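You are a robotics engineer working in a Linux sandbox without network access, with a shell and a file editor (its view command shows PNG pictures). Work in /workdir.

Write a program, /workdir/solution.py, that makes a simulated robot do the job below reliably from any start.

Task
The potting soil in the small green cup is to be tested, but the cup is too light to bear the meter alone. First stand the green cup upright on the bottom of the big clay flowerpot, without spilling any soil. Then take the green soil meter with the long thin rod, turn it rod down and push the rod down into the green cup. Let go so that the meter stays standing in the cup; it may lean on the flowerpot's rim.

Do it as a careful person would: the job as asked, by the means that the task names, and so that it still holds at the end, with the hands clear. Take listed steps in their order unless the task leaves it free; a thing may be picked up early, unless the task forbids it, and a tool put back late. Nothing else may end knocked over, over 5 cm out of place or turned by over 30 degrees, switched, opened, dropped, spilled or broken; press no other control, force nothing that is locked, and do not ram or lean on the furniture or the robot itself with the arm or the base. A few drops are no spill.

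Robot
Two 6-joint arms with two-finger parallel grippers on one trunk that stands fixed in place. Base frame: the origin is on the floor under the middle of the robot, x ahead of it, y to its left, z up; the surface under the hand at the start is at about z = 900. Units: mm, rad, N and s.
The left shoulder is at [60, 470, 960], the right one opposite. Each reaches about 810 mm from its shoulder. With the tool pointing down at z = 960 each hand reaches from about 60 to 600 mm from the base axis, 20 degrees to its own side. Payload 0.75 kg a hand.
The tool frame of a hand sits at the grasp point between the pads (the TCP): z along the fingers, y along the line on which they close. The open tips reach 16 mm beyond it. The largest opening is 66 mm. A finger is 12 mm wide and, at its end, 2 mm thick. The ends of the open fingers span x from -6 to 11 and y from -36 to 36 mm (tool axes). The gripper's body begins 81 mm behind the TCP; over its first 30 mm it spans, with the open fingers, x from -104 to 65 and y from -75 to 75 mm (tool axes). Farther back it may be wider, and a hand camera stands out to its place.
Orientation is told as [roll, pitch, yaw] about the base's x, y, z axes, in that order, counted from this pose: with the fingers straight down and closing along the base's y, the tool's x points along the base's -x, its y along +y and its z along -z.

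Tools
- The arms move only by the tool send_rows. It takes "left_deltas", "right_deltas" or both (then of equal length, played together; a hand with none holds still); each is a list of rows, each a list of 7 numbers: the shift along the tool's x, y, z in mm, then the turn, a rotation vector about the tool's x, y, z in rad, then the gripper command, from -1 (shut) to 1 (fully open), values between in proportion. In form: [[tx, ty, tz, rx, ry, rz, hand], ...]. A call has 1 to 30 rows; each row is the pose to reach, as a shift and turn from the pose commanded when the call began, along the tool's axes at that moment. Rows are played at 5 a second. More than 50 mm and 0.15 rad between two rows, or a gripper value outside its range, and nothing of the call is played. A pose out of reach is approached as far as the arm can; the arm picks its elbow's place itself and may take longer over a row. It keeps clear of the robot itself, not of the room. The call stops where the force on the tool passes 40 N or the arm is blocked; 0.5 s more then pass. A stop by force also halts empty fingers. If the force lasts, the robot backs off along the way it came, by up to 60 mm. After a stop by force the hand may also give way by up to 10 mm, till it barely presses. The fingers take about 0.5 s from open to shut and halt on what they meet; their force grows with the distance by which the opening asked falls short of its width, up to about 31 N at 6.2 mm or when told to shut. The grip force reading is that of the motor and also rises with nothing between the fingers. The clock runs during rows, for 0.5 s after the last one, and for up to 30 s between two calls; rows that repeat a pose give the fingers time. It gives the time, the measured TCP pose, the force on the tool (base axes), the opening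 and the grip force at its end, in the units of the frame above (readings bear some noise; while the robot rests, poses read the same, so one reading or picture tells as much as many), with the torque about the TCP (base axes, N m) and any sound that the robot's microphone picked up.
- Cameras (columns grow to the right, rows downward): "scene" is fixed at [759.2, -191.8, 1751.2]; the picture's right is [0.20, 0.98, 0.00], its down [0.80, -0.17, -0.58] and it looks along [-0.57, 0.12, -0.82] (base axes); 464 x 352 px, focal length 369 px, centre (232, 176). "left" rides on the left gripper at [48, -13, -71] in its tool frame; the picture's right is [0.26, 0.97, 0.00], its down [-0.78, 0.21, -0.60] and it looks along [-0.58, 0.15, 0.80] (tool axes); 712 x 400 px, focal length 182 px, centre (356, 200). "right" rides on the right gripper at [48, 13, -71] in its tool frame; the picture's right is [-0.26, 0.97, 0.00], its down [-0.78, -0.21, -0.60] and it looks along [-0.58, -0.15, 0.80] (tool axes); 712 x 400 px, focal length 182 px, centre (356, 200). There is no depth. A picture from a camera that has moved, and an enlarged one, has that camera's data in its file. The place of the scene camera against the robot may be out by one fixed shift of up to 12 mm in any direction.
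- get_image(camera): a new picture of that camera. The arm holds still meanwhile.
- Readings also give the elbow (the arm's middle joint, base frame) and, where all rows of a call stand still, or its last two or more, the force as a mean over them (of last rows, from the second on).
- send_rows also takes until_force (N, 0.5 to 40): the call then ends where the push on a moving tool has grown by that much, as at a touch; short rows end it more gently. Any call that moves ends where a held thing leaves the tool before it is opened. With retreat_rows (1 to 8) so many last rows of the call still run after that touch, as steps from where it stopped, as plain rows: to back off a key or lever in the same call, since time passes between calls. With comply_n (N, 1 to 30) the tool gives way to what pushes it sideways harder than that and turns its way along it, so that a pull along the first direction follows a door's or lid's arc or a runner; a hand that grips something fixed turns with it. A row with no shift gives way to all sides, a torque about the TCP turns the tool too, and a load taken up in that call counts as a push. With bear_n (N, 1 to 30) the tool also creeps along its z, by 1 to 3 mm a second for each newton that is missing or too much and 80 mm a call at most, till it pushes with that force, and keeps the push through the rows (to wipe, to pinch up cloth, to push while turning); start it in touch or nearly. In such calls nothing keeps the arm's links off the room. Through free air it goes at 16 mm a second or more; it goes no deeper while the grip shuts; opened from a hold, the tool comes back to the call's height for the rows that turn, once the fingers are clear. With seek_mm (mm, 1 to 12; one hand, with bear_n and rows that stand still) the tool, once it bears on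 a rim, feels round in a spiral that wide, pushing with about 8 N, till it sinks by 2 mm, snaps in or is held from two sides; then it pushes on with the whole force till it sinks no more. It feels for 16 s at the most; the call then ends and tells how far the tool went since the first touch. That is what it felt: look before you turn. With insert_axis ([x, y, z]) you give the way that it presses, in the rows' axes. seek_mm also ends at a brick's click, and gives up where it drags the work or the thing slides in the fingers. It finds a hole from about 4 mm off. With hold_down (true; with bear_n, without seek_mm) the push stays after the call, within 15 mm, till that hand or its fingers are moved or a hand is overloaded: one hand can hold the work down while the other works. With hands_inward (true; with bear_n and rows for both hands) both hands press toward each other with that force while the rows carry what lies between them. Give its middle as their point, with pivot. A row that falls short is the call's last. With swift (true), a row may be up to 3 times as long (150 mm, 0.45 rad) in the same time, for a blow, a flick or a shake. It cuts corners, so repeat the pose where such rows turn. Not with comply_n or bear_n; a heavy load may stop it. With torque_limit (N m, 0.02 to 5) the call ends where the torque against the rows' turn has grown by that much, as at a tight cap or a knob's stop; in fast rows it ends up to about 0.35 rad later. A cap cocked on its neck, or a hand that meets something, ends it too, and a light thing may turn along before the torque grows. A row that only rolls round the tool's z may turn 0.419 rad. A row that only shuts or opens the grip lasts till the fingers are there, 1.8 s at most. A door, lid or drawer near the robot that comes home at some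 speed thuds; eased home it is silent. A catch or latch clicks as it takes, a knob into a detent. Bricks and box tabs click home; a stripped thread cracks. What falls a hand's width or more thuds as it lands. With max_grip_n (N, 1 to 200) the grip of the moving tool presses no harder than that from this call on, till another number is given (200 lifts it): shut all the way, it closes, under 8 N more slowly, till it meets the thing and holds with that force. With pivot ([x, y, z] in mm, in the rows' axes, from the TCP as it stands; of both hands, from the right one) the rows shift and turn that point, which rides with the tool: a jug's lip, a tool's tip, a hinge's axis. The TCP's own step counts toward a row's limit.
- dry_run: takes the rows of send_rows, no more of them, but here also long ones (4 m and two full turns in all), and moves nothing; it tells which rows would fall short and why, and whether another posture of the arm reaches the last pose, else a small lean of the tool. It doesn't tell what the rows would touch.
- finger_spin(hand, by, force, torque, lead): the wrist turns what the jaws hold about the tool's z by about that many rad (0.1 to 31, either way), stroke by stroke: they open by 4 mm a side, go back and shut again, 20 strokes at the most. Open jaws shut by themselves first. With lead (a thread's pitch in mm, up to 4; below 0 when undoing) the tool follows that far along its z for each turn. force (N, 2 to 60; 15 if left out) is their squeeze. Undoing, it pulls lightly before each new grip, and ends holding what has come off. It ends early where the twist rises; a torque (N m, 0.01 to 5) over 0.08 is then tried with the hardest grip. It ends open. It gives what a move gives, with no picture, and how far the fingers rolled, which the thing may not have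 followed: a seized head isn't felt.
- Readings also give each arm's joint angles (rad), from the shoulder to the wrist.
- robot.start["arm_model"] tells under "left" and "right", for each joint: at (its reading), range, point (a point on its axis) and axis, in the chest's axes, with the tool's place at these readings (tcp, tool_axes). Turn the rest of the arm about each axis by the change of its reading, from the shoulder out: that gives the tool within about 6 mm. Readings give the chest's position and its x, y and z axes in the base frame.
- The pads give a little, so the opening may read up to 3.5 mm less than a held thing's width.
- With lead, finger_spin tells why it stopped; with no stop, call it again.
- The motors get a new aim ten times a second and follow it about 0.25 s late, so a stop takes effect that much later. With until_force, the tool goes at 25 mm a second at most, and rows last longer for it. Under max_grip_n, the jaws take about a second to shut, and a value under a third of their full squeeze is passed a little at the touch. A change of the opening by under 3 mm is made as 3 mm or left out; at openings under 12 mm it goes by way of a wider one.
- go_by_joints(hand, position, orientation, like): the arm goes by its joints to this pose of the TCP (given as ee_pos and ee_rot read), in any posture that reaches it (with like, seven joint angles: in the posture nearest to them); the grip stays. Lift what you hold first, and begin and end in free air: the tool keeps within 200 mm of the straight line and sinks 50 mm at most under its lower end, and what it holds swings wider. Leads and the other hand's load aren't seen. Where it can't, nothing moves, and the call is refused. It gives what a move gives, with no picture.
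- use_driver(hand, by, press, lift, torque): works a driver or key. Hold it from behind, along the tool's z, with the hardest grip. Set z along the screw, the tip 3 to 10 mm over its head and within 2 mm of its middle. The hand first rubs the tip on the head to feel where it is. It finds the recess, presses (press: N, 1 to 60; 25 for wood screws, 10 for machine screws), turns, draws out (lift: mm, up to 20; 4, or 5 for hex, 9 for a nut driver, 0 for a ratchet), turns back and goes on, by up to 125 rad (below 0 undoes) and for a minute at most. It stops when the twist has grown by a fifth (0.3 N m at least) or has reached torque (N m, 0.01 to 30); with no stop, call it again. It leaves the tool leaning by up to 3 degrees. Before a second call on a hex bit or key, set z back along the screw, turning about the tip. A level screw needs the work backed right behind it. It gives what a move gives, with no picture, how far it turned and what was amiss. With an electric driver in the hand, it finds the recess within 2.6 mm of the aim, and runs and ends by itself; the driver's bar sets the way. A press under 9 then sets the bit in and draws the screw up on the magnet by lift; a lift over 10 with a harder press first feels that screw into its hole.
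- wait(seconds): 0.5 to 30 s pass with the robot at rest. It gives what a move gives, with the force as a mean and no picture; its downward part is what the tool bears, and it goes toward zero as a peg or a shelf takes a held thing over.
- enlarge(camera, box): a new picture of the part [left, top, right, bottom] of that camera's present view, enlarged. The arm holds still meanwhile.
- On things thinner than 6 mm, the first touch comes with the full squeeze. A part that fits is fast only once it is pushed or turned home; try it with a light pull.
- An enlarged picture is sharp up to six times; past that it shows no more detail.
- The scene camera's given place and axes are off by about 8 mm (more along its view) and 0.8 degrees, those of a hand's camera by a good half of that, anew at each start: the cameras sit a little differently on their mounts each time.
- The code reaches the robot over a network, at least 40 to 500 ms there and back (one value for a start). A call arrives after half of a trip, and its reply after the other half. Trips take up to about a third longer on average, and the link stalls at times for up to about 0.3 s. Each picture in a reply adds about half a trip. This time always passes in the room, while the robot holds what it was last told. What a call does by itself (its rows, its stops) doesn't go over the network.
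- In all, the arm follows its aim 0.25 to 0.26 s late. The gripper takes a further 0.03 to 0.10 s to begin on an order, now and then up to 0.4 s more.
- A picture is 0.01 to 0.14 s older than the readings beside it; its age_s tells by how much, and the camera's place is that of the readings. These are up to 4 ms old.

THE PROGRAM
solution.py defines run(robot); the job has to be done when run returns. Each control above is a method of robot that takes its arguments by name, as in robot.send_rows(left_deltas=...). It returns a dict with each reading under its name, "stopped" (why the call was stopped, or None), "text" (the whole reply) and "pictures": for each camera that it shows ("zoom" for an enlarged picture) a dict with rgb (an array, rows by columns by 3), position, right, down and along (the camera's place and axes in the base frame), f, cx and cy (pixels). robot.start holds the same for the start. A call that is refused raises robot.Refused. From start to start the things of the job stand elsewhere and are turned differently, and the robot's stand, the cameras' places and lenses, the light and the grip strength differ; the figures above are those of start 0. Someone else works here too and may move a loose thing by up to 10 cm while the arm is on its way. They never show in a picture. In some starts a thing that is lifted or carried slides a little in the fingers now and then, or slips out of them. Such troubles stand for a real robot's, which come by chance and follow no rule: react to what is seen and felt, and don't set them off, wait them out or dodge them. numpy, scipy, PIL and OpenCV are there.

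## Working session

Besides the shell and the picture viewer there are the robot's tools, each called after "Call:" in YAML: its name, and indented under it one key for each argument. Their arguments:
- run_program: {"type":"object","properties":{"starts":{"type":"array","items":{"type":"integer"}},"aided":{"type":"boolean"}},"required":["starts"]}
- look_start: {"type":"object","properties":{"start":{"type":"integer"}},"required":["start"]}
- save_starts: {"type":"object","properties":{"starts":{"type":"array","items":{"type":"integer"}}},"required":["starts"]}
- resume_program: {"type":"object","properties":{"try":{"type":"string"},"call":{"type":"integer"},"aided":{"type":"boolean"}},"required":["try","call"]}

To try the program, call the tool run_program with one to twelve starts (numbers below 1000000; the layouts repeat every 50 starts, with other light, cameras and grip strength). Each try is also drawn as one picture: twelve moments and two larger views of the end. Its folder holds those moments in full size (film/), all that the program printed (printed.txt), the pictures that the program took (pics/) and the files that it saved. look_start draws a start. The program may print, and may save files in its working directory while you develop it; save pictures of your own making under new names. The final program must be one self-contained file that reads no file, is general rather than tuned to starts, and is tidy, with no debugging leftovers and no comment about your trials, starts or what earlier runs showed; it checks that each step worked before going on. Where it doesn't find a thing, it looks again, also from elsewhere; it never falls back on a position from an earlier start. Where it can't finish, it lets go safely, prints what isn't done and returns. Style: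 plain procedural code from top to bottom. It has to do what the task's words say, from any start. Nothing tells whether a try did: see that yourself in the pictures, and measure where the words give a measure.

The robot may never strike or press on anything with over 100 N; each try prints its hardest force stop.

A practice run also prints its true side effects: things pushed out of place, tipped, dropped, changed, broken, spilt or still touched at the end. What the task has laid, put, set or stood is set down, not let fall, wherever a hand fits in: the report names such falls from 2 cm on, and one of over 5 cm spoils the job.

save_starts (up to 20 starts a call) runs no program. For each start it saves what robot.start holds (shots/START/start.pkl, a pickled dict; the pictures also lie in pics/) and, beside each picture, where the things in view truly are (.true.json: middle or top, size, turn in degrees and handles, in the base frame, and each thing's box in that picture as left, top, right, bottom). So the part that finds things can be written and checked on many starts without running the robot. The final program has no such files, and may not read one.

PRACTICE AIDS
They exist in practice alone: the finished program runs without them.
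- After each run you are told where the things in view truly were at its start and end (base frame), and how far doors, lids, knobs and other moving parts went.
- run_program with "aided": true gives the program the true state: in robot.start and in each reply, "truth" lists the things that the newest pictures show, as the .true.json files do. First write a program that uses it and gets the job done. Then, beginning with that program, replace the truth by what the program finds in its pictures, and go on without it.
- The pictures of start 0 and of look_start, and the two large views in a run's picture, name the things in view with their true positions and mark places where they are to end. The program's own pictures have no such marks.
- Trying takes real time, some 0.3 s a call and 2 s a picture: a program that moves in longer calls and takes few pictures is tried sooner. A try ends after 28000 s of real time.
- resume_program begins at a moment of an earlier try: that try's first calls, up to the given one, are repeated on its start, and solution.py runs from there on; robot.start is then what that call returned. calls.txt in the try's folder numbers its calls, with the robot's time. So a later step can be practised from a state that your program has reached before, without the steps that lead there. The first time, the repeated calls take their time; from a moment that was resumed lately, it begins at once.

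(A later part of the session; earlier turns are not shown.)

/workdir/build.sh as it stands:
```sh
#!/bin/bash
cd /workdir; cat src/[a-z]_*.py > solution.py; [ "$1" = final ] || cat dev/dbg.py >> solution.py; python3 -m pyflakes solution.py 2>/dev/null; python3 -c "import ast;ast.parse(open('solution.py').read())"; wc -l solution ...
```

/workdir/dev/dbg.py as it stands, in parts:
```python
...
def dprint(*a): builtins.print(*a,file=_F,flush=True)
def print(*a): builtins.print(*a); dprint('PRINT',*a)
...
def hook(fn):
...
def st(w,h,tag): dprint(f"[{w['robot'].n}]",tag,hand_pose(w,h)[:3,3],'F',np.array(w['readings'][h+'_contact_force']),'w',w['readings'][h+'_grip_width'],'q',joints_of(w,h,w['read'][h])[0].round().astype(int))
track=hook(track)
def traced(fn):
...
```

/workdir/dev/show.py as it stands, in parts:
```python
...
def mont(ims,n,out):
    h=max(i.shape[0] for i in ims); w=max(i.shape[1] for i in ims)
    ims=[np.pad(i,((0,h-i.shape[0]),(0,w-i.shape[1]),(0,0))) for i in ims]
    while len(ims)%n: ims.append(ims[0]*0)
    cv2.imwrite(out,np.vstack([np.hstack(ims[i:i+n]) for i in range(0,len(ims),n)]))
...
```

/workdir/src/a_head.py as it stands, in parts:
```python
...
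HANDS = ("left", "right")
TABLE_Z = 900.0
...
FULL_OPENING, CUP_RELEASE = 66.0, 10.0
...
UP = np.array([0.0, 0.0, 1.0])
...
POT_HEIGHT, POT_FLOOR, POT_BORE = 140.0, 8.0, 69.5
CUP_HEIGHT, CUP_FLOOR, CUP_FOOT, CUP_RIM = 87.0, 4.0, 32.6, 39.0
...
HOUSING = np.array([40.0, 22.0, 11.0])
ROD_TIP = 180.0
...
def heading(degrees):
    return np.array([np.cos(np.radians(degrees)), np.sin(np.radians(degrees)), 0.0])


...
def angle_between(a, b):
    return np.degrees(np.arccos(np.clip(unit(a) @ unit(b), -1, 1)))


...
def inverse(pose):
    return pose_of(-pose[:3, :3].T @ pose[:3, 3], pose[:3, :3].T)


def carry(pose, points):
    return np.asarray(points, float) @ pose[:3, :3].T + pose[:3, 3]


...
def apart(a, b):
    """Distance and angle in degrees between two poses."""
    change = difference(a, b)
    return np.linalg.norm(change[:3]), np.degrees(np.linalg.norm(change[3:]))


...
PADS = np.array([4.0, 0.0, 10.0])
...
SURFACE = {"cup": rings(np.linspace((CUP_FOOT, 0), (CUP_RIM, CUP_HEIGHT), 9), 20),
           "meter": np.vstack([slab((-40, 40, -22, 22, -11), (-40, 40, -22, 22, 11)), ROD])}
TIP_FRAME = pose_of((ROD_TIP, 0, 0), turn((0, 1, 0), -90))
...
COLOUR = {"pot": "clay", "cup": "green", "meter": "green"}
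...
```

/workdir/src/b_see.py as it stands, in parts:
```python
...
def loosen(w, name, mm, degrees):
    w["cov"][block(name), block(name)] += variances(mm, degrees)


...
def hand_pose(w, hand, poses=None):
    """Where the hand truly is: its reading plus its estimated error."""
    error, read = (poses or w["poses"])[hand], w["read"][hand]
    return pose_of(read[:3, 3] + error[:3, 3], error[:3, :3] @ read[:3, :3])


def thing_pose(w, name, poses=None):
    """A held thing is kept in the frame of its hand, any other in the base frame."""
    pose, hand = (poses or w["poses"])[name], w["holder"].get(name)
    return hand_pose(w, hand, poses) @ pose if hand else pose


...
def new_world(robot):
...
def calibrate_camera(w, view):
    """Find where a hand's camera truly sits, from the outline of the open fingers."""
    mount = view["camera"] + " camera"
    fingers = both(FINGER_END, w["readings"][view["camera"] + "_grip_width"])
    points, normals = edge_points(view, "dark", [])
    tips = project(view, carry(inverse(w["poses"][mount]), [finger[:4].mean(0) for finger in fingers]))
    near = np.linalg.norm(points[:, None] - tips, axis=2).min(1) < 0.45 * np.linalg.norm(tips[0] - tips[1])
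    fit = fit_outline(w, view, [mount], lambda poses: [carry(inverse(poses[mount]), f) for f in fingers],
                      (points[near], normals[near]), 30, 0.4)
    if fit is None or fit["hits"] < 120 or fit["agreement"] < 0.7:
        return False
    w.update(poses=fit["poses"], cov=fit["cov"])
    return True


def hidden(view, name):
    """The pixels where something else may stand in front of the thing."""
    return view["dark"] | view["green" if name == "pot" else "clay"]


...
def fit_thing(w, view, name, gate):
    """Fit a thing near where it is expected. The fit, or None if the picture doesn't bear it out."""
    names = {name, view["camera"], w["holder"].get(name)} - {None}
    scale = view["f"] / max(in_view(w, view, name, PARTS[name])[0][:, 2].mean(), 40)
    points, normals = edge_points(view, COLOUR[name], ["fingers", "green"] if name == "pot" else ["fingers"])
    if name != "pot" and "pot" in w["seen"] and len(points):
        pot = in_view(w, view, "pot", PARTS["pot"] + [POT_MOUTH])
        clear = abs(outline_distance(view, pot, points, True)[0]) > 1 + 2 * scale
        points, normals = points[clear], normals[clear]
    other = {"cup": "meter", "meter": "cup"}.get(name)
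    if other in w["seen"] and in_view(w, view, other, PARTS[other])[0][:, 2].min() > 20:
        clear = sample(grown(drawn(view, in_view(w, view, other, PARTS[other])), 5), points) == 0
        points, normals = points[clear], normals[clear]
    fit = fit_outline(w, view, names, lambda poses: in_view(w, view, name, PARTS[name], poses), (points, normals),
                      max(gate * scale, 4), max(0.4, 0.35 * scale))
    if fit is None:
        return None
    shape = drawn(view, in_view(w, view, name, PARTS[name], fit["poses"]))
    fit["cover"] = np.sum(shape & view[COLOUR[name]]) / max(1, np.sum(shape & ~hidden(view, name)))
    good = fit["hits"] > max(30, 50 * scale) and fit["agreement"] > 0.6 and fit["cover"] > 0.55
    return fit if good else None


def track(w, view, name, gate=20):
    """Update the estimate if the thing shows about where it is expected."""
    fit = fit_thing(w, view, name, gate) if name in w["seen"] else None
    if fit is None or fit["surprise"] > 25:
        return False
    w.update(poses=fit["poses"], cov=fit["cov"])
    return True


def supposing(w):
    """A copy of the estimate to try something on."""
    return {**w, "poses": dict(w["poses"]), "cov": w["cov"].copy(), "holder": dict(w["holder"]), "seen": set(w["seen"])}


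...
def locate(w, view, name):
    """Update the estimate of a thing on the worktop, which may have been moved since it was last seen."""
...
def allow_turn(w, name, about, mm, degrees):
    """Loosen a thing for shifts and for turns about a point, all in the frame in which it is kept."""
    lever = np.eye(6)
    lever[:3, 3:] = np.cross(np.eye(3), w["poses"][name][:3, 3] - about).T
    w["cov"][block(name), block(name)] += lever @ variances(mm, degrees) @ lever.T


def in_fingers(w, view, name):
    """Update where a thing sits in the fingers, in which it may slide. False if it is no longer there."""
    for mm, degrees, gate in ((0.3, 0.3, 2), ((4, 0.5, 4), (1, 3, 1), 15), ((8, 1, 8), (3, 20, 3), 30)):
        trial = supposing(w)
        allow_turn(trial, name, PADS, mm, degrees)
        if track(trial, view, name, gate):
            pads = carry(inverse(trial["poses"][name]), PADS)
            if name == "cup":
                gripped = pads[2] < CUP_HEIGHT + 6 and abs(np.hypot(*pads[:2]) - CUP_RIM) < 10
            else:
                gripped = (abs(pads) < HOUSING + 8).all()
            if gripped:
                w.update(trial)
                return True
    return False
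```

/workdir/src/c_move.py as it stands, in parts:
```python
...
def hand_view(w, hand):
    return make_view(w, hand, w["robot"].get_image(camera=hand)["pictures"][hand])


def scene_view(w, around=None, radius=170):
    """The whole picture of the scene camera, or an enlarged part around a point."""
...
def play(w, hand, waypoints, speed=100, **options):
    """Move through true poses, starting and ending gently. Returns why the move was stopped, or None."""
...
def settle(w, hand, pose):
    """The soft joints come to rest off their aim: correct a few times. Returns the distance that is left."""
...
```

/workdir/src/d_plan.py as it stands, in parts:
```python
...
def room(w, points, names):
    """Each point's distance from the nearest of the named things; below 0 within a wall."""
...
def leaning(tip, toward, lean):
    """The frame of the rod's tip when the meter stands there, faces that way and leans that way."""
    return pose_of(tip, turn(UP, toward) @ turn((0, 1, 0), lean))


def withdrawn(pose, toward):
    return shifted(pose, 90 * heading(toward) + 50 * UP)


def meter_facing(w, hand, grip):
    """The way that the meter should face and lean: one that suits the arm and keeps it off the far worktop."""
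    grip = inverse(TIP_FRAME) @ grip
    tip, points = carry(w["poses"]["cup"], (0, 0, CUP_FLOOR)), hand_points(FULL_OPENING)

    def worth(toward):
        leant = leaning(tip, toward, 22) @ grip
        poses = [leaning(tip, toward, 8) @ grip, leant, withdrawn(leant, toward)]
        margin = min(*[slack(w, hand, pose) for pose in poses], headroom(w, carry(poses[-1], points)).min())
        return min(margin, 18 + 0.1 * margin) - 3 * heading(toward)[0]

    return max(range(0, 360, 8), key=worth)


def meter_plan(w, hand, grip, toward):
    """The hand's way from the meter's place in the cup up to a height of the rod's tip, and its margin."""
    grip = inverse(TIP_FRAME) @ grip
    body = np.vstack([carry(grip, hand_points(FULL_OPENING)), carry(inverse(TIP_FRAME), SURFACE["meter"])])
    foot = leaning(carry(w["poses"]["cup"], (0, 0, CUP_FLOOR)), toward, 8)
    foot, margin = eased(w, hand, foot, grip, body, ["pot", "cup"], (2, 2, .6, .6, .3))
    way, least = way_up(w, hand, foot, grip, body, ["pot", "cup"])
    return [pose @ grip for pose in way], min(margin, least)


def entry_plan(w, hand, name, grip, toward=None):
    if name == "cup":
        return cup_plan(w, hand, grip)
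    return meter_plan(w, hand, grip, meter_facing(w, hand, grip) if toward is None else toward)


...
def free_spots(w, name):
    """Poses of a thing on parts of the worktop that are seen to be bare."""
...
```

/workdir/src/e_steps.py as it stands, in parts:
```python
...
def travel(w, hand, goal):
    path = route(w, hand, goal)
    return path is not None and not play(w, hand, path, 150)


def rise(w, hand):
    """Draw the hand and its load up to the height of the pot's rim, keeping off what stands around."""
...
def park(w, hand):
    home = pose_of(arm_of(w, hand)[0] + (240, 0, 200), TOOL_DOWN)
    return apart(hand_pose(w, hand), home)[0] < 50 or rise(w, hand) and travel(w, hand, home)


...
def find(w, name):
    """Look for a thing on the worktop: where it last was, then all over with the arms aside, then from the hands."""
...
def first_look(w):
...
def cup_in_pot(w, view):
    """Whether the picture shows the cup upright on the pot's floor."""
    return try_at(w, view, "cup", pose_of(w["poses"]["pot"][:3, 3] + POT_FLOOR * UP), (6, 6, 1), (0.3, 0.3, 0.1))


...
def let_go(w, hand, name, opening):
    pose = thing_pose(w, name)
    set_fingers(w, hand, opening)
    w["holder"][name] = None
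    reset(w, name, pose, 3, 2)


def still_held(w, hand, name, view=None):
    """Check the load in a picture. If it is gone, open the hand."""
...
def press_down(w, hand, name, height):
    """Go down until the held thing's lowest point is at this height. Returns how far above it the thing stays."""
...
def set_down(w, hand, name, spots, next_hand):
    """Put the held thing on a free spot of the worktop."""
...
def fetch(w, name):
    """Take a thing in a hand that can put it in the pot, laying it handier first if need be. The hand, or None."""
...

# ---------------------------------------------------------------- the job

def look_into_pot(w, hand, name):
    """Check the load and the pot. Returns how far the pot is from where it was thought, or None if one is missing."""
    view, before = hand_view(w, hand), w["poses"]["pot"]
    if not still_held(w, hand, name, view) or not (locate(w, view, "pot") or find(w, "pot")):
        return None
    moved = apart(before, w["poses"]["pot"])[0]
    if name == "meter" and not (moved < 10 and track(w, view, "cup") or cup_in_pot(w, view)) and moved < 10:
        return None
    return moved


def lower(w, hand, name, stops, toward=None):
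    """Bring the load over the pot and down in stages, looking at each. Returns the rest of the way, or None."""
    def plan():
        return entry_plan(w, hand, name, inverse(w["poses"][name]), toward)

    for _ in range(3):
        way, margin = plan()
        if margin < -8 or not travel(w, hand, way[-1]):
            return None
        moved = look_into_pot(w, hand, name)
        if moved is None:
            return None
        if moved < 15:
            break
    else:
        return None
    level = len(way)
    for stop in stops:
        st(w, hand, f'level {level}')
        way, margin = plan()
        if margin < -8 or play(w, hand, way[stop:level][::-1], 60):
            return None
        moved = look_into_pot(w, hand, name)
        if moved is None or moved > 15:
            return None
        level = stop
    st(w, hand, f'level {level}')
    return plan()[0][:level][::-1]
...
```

```bash
cd /workdir; python3 - <<'E'
b=open('/workdir/src/b_see.py').read()
b=b.replace('''    fit["cover"] = np.sum(shape & view[COLOUR[name]]) / max(1, np.sum(shape & ~hidden(view, name)))
    good = fit["hits"] > max(30, 50 * scale) and fit["agreement"] > 0.6 and fit["cover"] > 0.55
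''','''    fit["cover"] = np.sum(shape & view[COLOUR[name]]) / max(1, np.sum(shape & ~hidden(view, name)))
    good = fit["hits"] > max(30, 50 * scale) and fit["agreement"] > 0.6 and fit["cover"] > 0.55 and fit["surprise"] < 25
''')
b=b.replace('''    if fit is None or fit["surprise"] > 25:
        return False
    w.update(poses=fit["poses"], cov=fit["cov"])
    return True
''','''    if fit:
        w.update(poses=fit["poses"], cov=fit["cov"])
    return bool(fit)
''')
i=b.index('def in_fingers')
b=b[:i]+'''def gripped(name, pose):
    """Whether the pads are on a thing that has this pose in the hand."""
    pads = carry(inverse(pose), PADS)
    if name == "cup":
        return pads[2] < CUP_HEIGHT + 6 and abs(np.hypot(*pads[:2]) - CUP_RIM) < 10
    return (abs(pads) < HOUSING + 8).all()


def in_fingers(w, view, name):
    """Update where a thing sits in the fingers: as before, slid a little or swung round. False if it isn't there."""
    best, most = None, 0
    for mm, degrees, gate, weight in ((0.3, 0.3, 2, 1.0), ((4, 0.5, 4), (1, 3, 1), 15, 0.85),
                                      ((8, 1, 8), (3, 20, 3), 30, 0.75)):
        trial = supposing(w)
        allow_turn(trial, name, PADS, mm, degrees)
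        fit = fit_thing(trial, view, name, gate)
        if fit and gripped(name, fit["poses"][name]) and weight * fit["hits"] > most:
            best, most = fit, weight * fit["hits"]
    if best:
        w.update(poses=best["poses"], cov=best["cov"])
    return bool(best)
'''
open('/workdir/src/b_see.py','w').write(b)

d=open('/workdir/src/d_plan.py').read()
d=d.replace('''    """The way that the meter should face and lean: one that suits the arm and keeps it off the far worktop."""''','''    """The way that the meter should face and lean: one that suits the arm, and best where the cup is near the rim."""''')
d=d.replace('''        return min(margin, 18 + 0.1 * margin) - 3 * heading(toward)[0]''','''        return min(margin, 18 + 0.1 * margin) + 0.8 * cup_offset(w, toward)''')
d=d.replace('''def meter_facing''','''def cup_offset(w, toward):
    return (w["poses"]["cup"][:3, 3] - w["poses"]["pot"][:3, 3]) @ heading(toward)


def meter_facing''')
d=d.replace('''    foot = leaning(carry(w["poses"]["cup"], (0, 0, CUP_FLOOR)), toward, 8)
''','''    # The tip goes so far back that the leaning rod passes the cup's rim and the flowerpot bears the meter.
    ahead = np.clip(1.9 * cup_offset(w, toward) - 8, -8, 5)
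    foot = leaning(carry(w["poses"]["cup"], (0, 0, CUP_FLOOR)) + ahead * heading(toward), toward, 10)
''')
open('/workdir/src/d_plan.py','w').write(d)

s=open('/workdir/src/e_steps.py').read()
i=s.index('# ---------------------------------------------------------------- the job')
s=s[:i]+'''# ---------------------------------------------------------------- the job

def pot_view(w, above=0):
    """The scene camera's enlarged picture of the pot and of so many mm above its rim."""
    return scene_view(w, w["poses"]["pot"][:3, 3] + (POT_HEIGHT - 30 + above / 2) * UP, 115 + above / 3)


def look_into_pot(w, hand, name):
    """Check the load and what it goes into. Returns how far that has moved, or None if something is missing."""
    target = "pot" if name == "cup" else "cup"
    view, before = hand_view(w, hand), w["poses"][target]
    if not still_held(w, hand, name, view):
        return None
    loosen(w, "pot", (0.7, 0.7, 0), 0)
    views, seen = [view], track(w, view, "pot")
    if name == "meter" or not seen:
        views.append(pot_view(w, thing_pose(w, name)[2, 3] + 60 - TABLE_Z - POT_HEIGHT))
        seen = track(w, views[1], "pot") or seen
    if not (seen or locate(w, view, "pot") or find(w, "pot")):
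        return None
    if name == "meter":
        in_fingers(w, views[1], "meter")
        if apart(w["poses"]["cup"], w["poses"]["pot"])[0] > 22 and not any(cup_in_pot(w, v) for v in views):
            return None
    return apart(before, w["poses"][target])[0]


def lower(w, hand, name, stops, toward=None):
    """Bring the load over the pot and down to its place in stages, looking at each."""
    def plan():
        return entry_plan(w, hand, name, inverse(w["poses"][name]), toward)

    for _ in range(3):
        way, margin = plan()
        moved = look_into_pot(w, hand, name) if margin > -8 and travel(w, hand, way[-1]) else None
        if moved is None or moved < 15:
            break
    level = len(way)
    for stop in stops:
        st(w, hand, f'level {level}')
        if moved is None or moved > 15:
            return False
        way, margin = plan()
        if margin < -8 or play(w, hand, way[stop:level][::-1], 60 if stop else 25):
            return False
        level, moved = stop, look_into_pot(w, hand, name)
    st(w, hand, 'down')
    return moved is not None and moved < 15


def stand_cup(w, hand):
    if not lower(w, hand, "cup", (7, 2, 0)) or press_down(w, hand, "cup", TABLE_Z + POT_FLOOR) > 10:
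        return False
    let_go(w, hand, "cup", CUP_RELEASE)
    st(w, hand, 'open')
    rise(w, hand)
    view = hand_view(w, hand)
    return locate(w, view, "pot") and cup_in_pot(w, view)


def tip_in_soil(w):
    tip = carry(inverse(w["poses"]["cup"]) @ thing_pose(w, "meter"), (ROD_TIP, 0, 0))
    return np.hypot(*tip[:2]) < CUP_FOOT + 2 and -8 < tip[2] < 24


def lean_on_rim(w, hand, toward):
    """Tip the meter about the end of its rod until it all but touches the pot's rim."""
    frame = thing_pose(w, "meter") @ TIP_FRAME
    grip, surface = inverse(frame) @ hand_pose(w, hand), carry(inverse(TIP_FRAME), SURFACE["meter"])
    tip = np.r_[frame[:2, 3], w["poses"]["cup"][2, 3] + CUP_FLOOR + 1]
    lean = 10
    while lean < 35 and room(w, carry(leaning(tip, toward, lean + 1), surface), ["pot"]).min() > 2.5:
        lean += 1
    dprint('lean', lean, 'tip', frame[:3, 3], 'cup room', room(w, carry(leaning(tip, toward, lean), surface), ["cup"]).min())
    poses = [leaning(tip, toward, a) @ grip for a in np.linspace(10, lean, 4)[1:]]
    if play(w, hand, poses, 40):
        return False
    settle(w, hand, poses[-1])
    st(w, hand, 'leant')
    return True


def meter_in_cup(w, views):
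    """Whether the pictures show the meter standing with its rod in the soil."""
    trial = supposing(w)
    allow_turn(trial, "meter", carry(w["poses"]["meter"], (ROD_TIP, 0, 0)), (6, 6, 4), 8)
    for view in views:
        track(trial, view, "pot")
    seen = [track(trial, view, "meter", 30) for view in views]
    if not (any(seen) and tip_in_soil(trial) and angle_between(trial["poses"]["meter"][:3, 0], -UP) < 45):
        return False
    w.update(trial)
    return True


def stand_meter(w, hand):
    toward = meter_facing(w, hand, inverse(w["poses"]["meter"]))
    if not lower(w, hand, "meter", (9, 5, 0), toward):
        return False
    press_down(w, hand, "meter", w["poses"]["cup"][2, 3] + CUP_FLOOR + 2)
    if not tip_in_soil(w) or not lean_on_rim(w, hand, toward) or look_into_pot(w, hand, "meter") is None:
        return False
    let_go(w, hand, "meter", FULL_OPENING)
    st(w, hand, 'open')
    play(w, hand, [withdrawn(hand_pose(w, hand), toward)], 50)
    w["robot"].wait(seconds=2)
    return meter_in_cup(w, [pot_view(w, 100), hand_view(w, hand)])


def put_in(w, name):
    """One attempt to bring a thing from the worktop to its place. If it fails, the thing is laid down again."""
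    if not find(w, "pot"):
        return False
    if name == "meter" and not cup_in_pot(w, pot_view(w)) and apart(w["poses"]["cup"], w["poses"]["pot"])[0] > 22:
        return False
    if not w["holder"].get(name) and find(w, name):
        fetch(w, name)
    for _ in range(2):
        hand = w["holder"].get(name)
        if hand and rise(w, hand) and (stand_cup if name == "cup" else stand_meter)(w, hand):
            return True
    for hand in HANDS:
        rise(w, hand)
        if w["holder"].get(name) == hand:
            set_down(w, hand, name, free_spots(w, name), hand)
    return False


def run(robot):
    w = new_world(robot)
    first_look(w)
    find(w, "meter")
    for name in ("cup", "meter"):
        if not any(put_in(w, name) for _ in range(6)):
            print("Not done:", name)
            break
        for hand in HANDS:
            park(w, hand)
'''
open('/workdir/src/e_steps.py','w').write(s)
g=open('/workdir/dev/dbg.py').read()
g=g.replace("track=hook(track)","track=hook(track); in_fingers=hook(in_fingers)")
open('/workdir/dev/dbg.py','w').write(g)
E
./build.sh; cat > dev/sum.sh <<'E'
#!/bin/bash
# one line of steps per run
for r in "$@"; do for d in /workdir/runs/${r}_*; do echo "## $(basename $d): $(grep -E '==|STOPPED|PRINT|sound|heard' $d/dbg.txt | grep -vE '(entry_plan|settle|press_down)|(travel|rise|find|lower|lean_on_rim).*-> (True|yes)' | sed -E 's/ t[0-9]+\] == / /; s/ -> /:/; s/^ *\[//; s/  */ /g' | tr '\n' ';' | cut -c1-900)"; grep -E '^lean' $d/dbg.txt | tail -1; grep -E 'track ok meter' $d/dbg.txt | tail -1 | sed 's/ err.*//';  grep -E 'ok cup' $d/dbg.txt | tail -1 | sed 's/ err.*//'; done; done
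E
chmod +x dev/sum.sh
```

```text
1237 solution.py
```

Call:
run_program:
  starts: [9,0,38]
  aided: true

```text
start 9: the program ran to its end; ended at 110 s after 67 calls; force stops 0; side effects: none; picture: runs/009_start9/film.png
truly, at the start (base frame, mm): soil cup middle [423.0, 276.0, 943.0], turned 33.0 degrees; soil moisture meter middle [360.0, -113.0, 911.0], turned 75.0 degrees; soil cup top [423.0, 276.0, 904.0], turned 33.0 degrees; clay plant pot middle [382.0, 111.0, 970.0], turned -1.0 degrees; orange half middle [570.0, 250.0, 918.0], turned -90.0 degrees; orange half middle [570.0, 165.0, 918.0], turned -90.0 degrees; lemon half middle [660.0, 250.0, 914.0], turned -90.0 degrees; orange half middle [570.0, 80.0, 918.0], turned -90.0 degrees; lever citrus press middle [690.0, 430.0, 1077.0], turned -90.0 degrees; vacuum release key middle [605.0, 650.0, 1017.0], slid to -0.0 (shut 0.0, open 3.0); juice glass middle [770.0, 250.0, 948.0], turned -90.0 degrees; vacuum jar lid middle [616.0, 691.0, 1011.0], turned to 0.0 degrees (shut 0.0, open 100.0); nut cracker ram middle [700.0, -130.0, 1035.0], slid to 0.1 (shut 0.0, open 47.0); lever nut cracker middle [650.0, -130.0, 985.0], turned -90.0 degrees; nut cracker lever middle [694.0, -160.0, 1152.0], turned to 0.1 degrees (shut 0.0, open 90.0); vacuum storage jar middle [626.0, 690.0, 951.0], turned -90.0 degrees
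truly, at the end (base frame, mm): soil cup middle [389.0, 107.0, 951.0], turned 39.0 degrees; clay pot top [382.0, 111.0, 908.0], turned -1.0 degrees; soil moisture meter middle [401.0, 70.0, 1015.0], turned 108.0 degrees; soil cup top [389.0, 107.0, 912.0], turned 39.0 degrees; coffee mill crank middle [640.0, -468.0, 1109.0], turned to -0.0 degrees (shut 0.0, open 360.0); sponge middle [500.0, -700.0, 916.0]; coffee mill drawer middle [615.0, -410.0, 931.0], slid to 0.0 (shut 0.0, open 75.0); hand coffee mill middle [640.0, -410.0, 986.0], turned -90.0 degrees; clay plant pot middle [382.0, 111.0, 970.0], turned -1.0 degrees; washed lettuce heart middle [618.0, -589.0, 921.0], turned -90.0 degrees; vacuum jar lid middle [616.0, 691.0, 1011.0], turned to 0.0 degrees (shut 0.0, open 100.0); orange half middle [570.0, 250.0, 918.0], turned -90.0 degrees; washed lettuce heart middle [615.0, -694.0, 917.0], turned -87.0 degrees; vacuum storage jar middle [626.0, 690.0, 951.0], turned -90.0 degrees
truly, parts that move: vacuum release key slides from 0 (shut) to 3 (open) mm: -0 at the start, -0 to -0 on the way, -0 at the end; vacuum jar lid turns from 0 (shut) to 100 (open) degrees: 0 at the start, 0 to 0 on the way, 0 at the end; nut cracker ram slides from 0 (shut) to 47 (open) mm: 0.1 at the start, 0.1 to 0.1 on the way, 0.1 at the end; nut cracker lever turns from 0 (shut) to 90 (open) degrees: 0.1 at the start, 0.1 to 0.1 on the way, 0.1 at the end; coffee mill drawer slides from 0 (shut) to 75 (open) mm: 0 at the start, 0 to 0 on the way, 0 at the end; vacuum pump knob slides from 0 (shut) to 30 (open) mm: -0 at the start, -0 to -0 on the way, -0 at the end; citrus press ram slides from 0 (shut) to 90 (open) mm: 0 at the start, 0 to 0 on the way, 0 at the end; coffee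 mill crank turns from 0 (shut) to 360 (open) degrees: -0 at the start, -0 to -0 on the way, -0 at the end

start 0: the program ran to its end; ended at 137 s after 92 calls; force stops 0; side effects: none; picture: runs/009_start0/film.png
truly, at the start (base frame, mm): soil cup middle [277.0, 301.0, 943.0], turned 93.0 degrees; clay pot top [350.0, 60.0, 908.0], turned -90.0 degrees; soil moisture meter middle [388.0, -206.0, 911.0], turned -39.0 degrees; clay plant pot middle [350.0, 60.0, 970.0], turned -90.0 degrees; orange half middle [570.0, 200.0, 918.0], turned -90.0 degrees; orange half middle [570.0, 115.0, 918.0], turned -90.0 degrees; coffee mill crank middle [640.0, -518.0, 1109.0], turned to -0.0 degrees (shut 0.0, open 360.0); lemon half middle [660.0, 200.0, 914.0], turned -90.0 degrees; coffee mill drawer middle [615.0, -460.0, 931.0], slid to 0.0 (shut 0.0, open 75.0); lever citrus press middle [690.0, 380.0, 1077.0], turned -90.0 degrees; hand coffee mill middle [640.0, -460.0, 986.0], turned -90.0 degrees; orange half middle [570.0, 30.0, 918.0], turned -90.0 degrees; lemon half middle [660.0, 115.0, 914.0], turned -90.0 degrees; vacuum jar lid middle [616.0, 641.0, 1011.0], turned to 0.0 degrees (shut 0.0, open 100.0); washed lettuce heart middle [618.0, -639.0, 921.0], turned -90.0 degrees; vacuum storage jar middle [626.0, 640.0, 951.0], turned -90.0 degrees
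truly, at the end (base frame, mm): soil cup middle [355.0, 54.0, 951.0], turned -107.0 degrees; clay pot top [350.0, 60.0, 908.0], turned -90.0 degrees; soil moisture meter middle [363.0, 24.0, 1011.0], turned 105.0 degrees; soil cup top [355.0, 54.0, 912.0], turned -107.0 degrees; coffee mill crank middle [640.0, -518.0, 1109.0], turned to -0.0 degrees (shut 0.0, open 360.0); coffee mill drawer middle [615.0, -460.0, 931.0], slid to 0.0 (shut 0.0, open 75.0); hand coffee mill middle [640.0, -460.0, 986.0], turned -90.0 degrees; sponge middle [500.0, -750.0, 916.0]; washed lettuce heart middle [618.0, -639.0, 921.0], turned -90.0 degrees
truly, parts that move: coffee mill crank turns from 0 (shut) to 360 (open) degrees: -0 at the start, -0 to -0 on the way, -0 at the end; coffee mill drawer slides from 0 (shut) to 75 (open) mm: 0 at the start, 0 to 0 on the way, 0 at the end; vacuum jar lid turns from 0 (shut) to 100 (open) degrees: 0 at the start, 0 to 0 on the way, 0 at the end; nut cracker ram slides from 0 (shut) to 47 (open) mm: 0.1 at the start, 0.1 to 0.1 on the way, 0.1 at the end; nut cracker lever turns from 0 (shut) to 90 (open) degrees: 0.1 at the start, 0.1 to 0.1 on the way, 0.1 at the end; vacuum pump knob slides from 0 (shut) to 30 (open) mm: -0 at the start, -0 to -0 on the way, -0 at the end; citrus press ram slides from 0 (shut) to 90 (open) mm: 0 at the start, 0 to 0 on the way, 0 at the end; vacuum release key slides from 0 (shut) to 3 (open) mm: -0 at the start, -0 to -0 on the way, -0 at the end

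start 38: the program ran to its end; ended at 118 s after 80 calls; force stops 0; side effects: none; picture: runs/009_start38/film.png
truly, at the start (base frame, mm): soil cup middle [368.0, 236.0, 943.0], turned 150.0 degrees; soil moisture meter middle [366.0, -221.0, 911.0], turned -176.0 degrees; soil cup top [368.0, 236.0, 904.0], turned 150.0 degrees; clay plant pot middle [376.0, -27.0, 970.0], turned -51.0 degrees; orange half middle [570.0, 150.0, 918.0], turned -90.0 degrees; orange half middle [570.0, 65.0, 918.0], turned -90.0 degrees; orange half middle [570.0, -20.0, 918.0], turned -90.0 degrees; lemon half middle [660.0, 150.0, 914.0], turned -90.0 degrees; lemon half middle [660.0, 65.0, 914.0], turned -90.0 degrees; nut cracker ram middle [700.0, -230.0, 1035.0], slid to 0.1 (shut 0.0, open 47.0); lever nut cracker middle [650.0, -230.0, 985.0], turned -90.0 degrees
truly, at the end (base frame, mm): soil cup middle [380.0, -33.0, 951.0], turned 144.0 degrees; clay pot top [376.0, -28.0, 908.0], turned -51.0 degrees; soil moisture meter middle [372.0, -65.0, 1010.0], turned 86.0 degrees; soil cup top [380.0, -33.0, 912.0], turned 144.0 degrees; coffee mill crank middle [640.0, -568.0, 1109.0], turned to -0.0 degrees (shut 0.0, open 360.0); coffee mill drawer middle [615.0, -510.0, 931.0], slid to 0.0 (shut 0.0, open 75.0); hand coffee mill middle [640.0, -510.0, 986.0], turned -90.0 degrees; washed lettuce heart middle [618.0, -689.0, 921.0], turned -90.0 degrees; sponge middle [500.0, -800.0, 916.0]
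truly, parts that move: nut cracker ram slides from 0 (shut) to 47 (open) mm: 0.1 at the start, 0.1 to 0.1 on the way, 0.1 at the end; coffee mill drawer slides from 0 (shut) to 75 (open) mm: 0 at the start, 0 to 0 on the way, 0 at the end; nut cracker lever turns from 0 (shut) to 90 (open) degrees: 0.1 at the start, 0.1 to 0.1 on the way, 0.1 at the end; vacuum pump knob slides from 0 (shut) to 30 (open) mm: -0 at the start, -0 to -0 on the way, -0 at the end; vacuum jar lid turns from 0 (shut) to 100 (open) degrees: 0 at the start, 0 to 0 on the way, 0 at the end; vacuum release key slides from 0 (shut) to 3 (open) mm: -0 at the start, -0 to -0 on the way, -0 at the end; citrus press lever turns from 0 (shut) to 95 (open) degrees: 0 at the start, 0 to 0 on the way, 0 at the end; citrus press ram slides from 0 (shut) to 90 (open) mm: 0 at the start, 0 to 0 on the way, 0 at the end
```

```bash
cd /workdir; dev/sum.sh 009; grep -E '^\[.*(level|down|press|open|leant|shut|lifted)' runs/009_start0/dbg.txt | cut -c1-120 | tail -32; cat > dev/ends.py <<'E'
import sys,glob,cv2,numpy as np
sys.path.insert(0,'dev'); from show import mont
ims=[]
for r in sys.argv[1:]:
  for d in sorted(glob.glob(f'runs/{r}_*' if '_' not in r else f'runs/{r}')):
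    im=cv2.imread(d+'/film.png')[600:,56:583]; im=cv2.resize(im,None,fx=.7,fy=.7,interpolation=cv2.INTER_AREA); cv2.putText(im,d[5:],(5,18),0,.6,(0,0,255),2); ims.append(im)
mont(ims,min(4,len(ims)),'dev/m.png')
E
python3 dev/ends.py 009
```

```text
## 009_start0: 15 pick left cup:True;15 fetch cup:left;18] STOPPED stopped in row 11 (left hand): the held thing left the tool; the commanded pose is now the measured one;18 travel left:False;18 lower left cup:False;18 stand_cup left:False;22 lower left cup:False;22 stand_cup left:False;37 pick left cup:True;37 fetch cup:left;49 cup_in_pot :True;49 stand_cup left:True;53 cup_in_pot :True;66 pick right meter:True;66 fetch meter:right;90 meter_in_cup :True;90 stand_meter right:True;
lean 19 tip [345.8  59.3 913.8] cup room 6.9760565958629694
   [90] right track ok meter [ 355.9   24.6 1012.5] tilt 24.5 true [363.0, 22.0, 1012.0] t115 tip [344.7  68.9 912.4]
   [53] scene track ok cup [345.7  61.2 951.1] tilt 0.1 true [355.0, 53.0, 951.0] t0
## 009_start38: 15 pick left cup:True;15 fetch cup:left;28 cup_in_pot :True;28 stand_cup left:True;32 cup_in_pot :True;38 pick right meter:False;38 fetch meter:None;41 cup_in_pot :True;53 pick right meter:True;53 fetch meter:right;78 meter_in_cup :True;78 stand_meter right:True;
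lean 20 tip [373.8 -30.  912.1] cup room 5.57540787819785
   [78] right track ok meter [ 367.6  -68.  1009.6] tilt 24.1 true [372.0, -66.0, 1011.0] t116 tip [370.7 -23.1 909.2]
   [41] scene track ok cup [377.2 -30.4 951.5] tilt 0.1 true [380.0, -33.0, 951.0] t0
## 009_start9: 15 pick left cup:True;15 fetch cup:left;27 cup_in_pot :True;27 stand_cup left:True;30 cup_in_pot :True;42 pick right meter:True;42 fetch meter:right;65 meter_in_cup :True;65 stand_meter right:True;
lean 18 tip [388.  101.2 912.7] cup room 6.262850265516989
   [65] right track ok meter [ 397.3   69.  1016.9] tilt 21.2 true [401.0, 70.0, 1015.0] t110 tip [385.4 106.9 914.3]
   [30] scene track ok cup [388.6 104.  951.2] tilt 0.1 true [390.0, 107.0, 951.0] t0
[11] before shut [280.6 265.9 980.2] F [ 0.8 -0.5  6.1] w 29.9 q [-41  84 100  -2  79 123]
[12] shut [280.7 266.1 979.9] F [ 0.2 -1.  10.1] w 2.3 q [-41  84 100  -2  79 123]
[14] lifted [ 279.1  267.6 1001.7] F [ -1.8   0.7 -10.2] w 1.8 q [-41  84  96  -2  85 123]
[18] level 13 [ 304.9  150.  1194.4] F [ 5.4 -7.4 10.3] w 0.0 q [-51  71  43  -2 106 -50]
[22] level 13 [ 314.6  105.2 1158.1] F [-3.3  4.3 -1.7] w 29.9 q [-53  63  38  -3 105 -97]
[33] before shut [245.9 203.4 980. ] F [ 1.2 -1.3  7.1] w 29.9 q [-53  83  99  -3  73 -84]
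[34] shut [246.1 203.1 979.3] F [-0.8  2.   5.5] w 3.7 q [-53  83  99  -3  73 -84]
[36] lifted [244.3 205.6 998.7] F [-2.   0.3 -9.7] w 3.7 q [-53  83  96  -3  79 -84]
[40] level 13 [ 308.   106.  1156.3] F [-11.8  18.4 -17.4] w 2.1 q [-54  63  39  -2 105 -94]
[42] level 7 [ 330.3   85.4 1072.8] F [ 2.4 -3.8  5.8] w 2.3 q [-53  53  40  -2 103 -90]
[44] level 2 [ 328.9   84.6 1010.2] F [ 3.1 -3.   5.5] w 2.3 q [-54  51  48  -1  98 -91]
[46] down [326.2  84.1 986.6] F [  8.8 -10.2  14.5] w 2.3 q [-54  56  60  -2  86 -90]
[46 t70] == press_down left cup -> -1.7134941657401441
[47] open [326.2  84.1 986.2] F [ 1.5 -2.6  4.2] w 10.3 q [-54  56  61  -2  85 -90]
[62] before shut [ 321.7 -155.2  923.2] F [1.  3.4 5.6] w 66.0 q [ 60  63  89 -23  69 114]
[63] shut [ 322.2 -155.4  922. ] F [3.  8.3 9.1] w 43.0 q [ 60  63  89 -24  68 114]
[65] lifted [ 320.7 -158.7  938.3] F [-2.2 -1.4 -9.6] w 43.0 q [ 60  64  86 -23  73 112]
[70] level 13 [ 354.7    3.7 1241.4] F [-15.2 -11.9  -9.8] w 43.0 q [ 37  59  44  71  72 108]
[73] level 9 [ 370.1    9.  1190.3] F [16.3 10.9  8.4] w 43.0 q [ 37  55  47  73  73 108]
[76] level 5 [ 359.7   11.9 1141.6] F [18.8 13.6  3.8] w 43.0 q [37 57 59 76 69 98]
[79] down [ 355.4   13.3 1109.5] F [4.  2.9 6. ] w 43.0 q [38 56 66 81 67 87]
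[80] press 12.1 [ 356.8   13.7 1101.8] F [2.8 1.4 5.1] w 43.0 q [38 56 67 81 67 86]
[81] press 3.3 [ 356.7   13.7 1093.1] F [3.8 1.  5. ] w 43.0 q [38 55 68 82 67 84]
[82] press -0.7 [ 356.6   13.6 1089. ] F [4.7 1.7 5.9] w 43.0 q [38 55 69 82 67 84]
[82 t120] == press_down right meter -> -0.7041919321331989
[83] leant [ 367.8   -8.7 1080.4] F [3.4 3.7 5.2] w 43.0 q [34 55 76 93 70 74]
[86] open [ 365.4   -7.4 1081.6] F [-3.2 -0.5  2.2] w 66.0 q [34 55 76 93 70 74]
```

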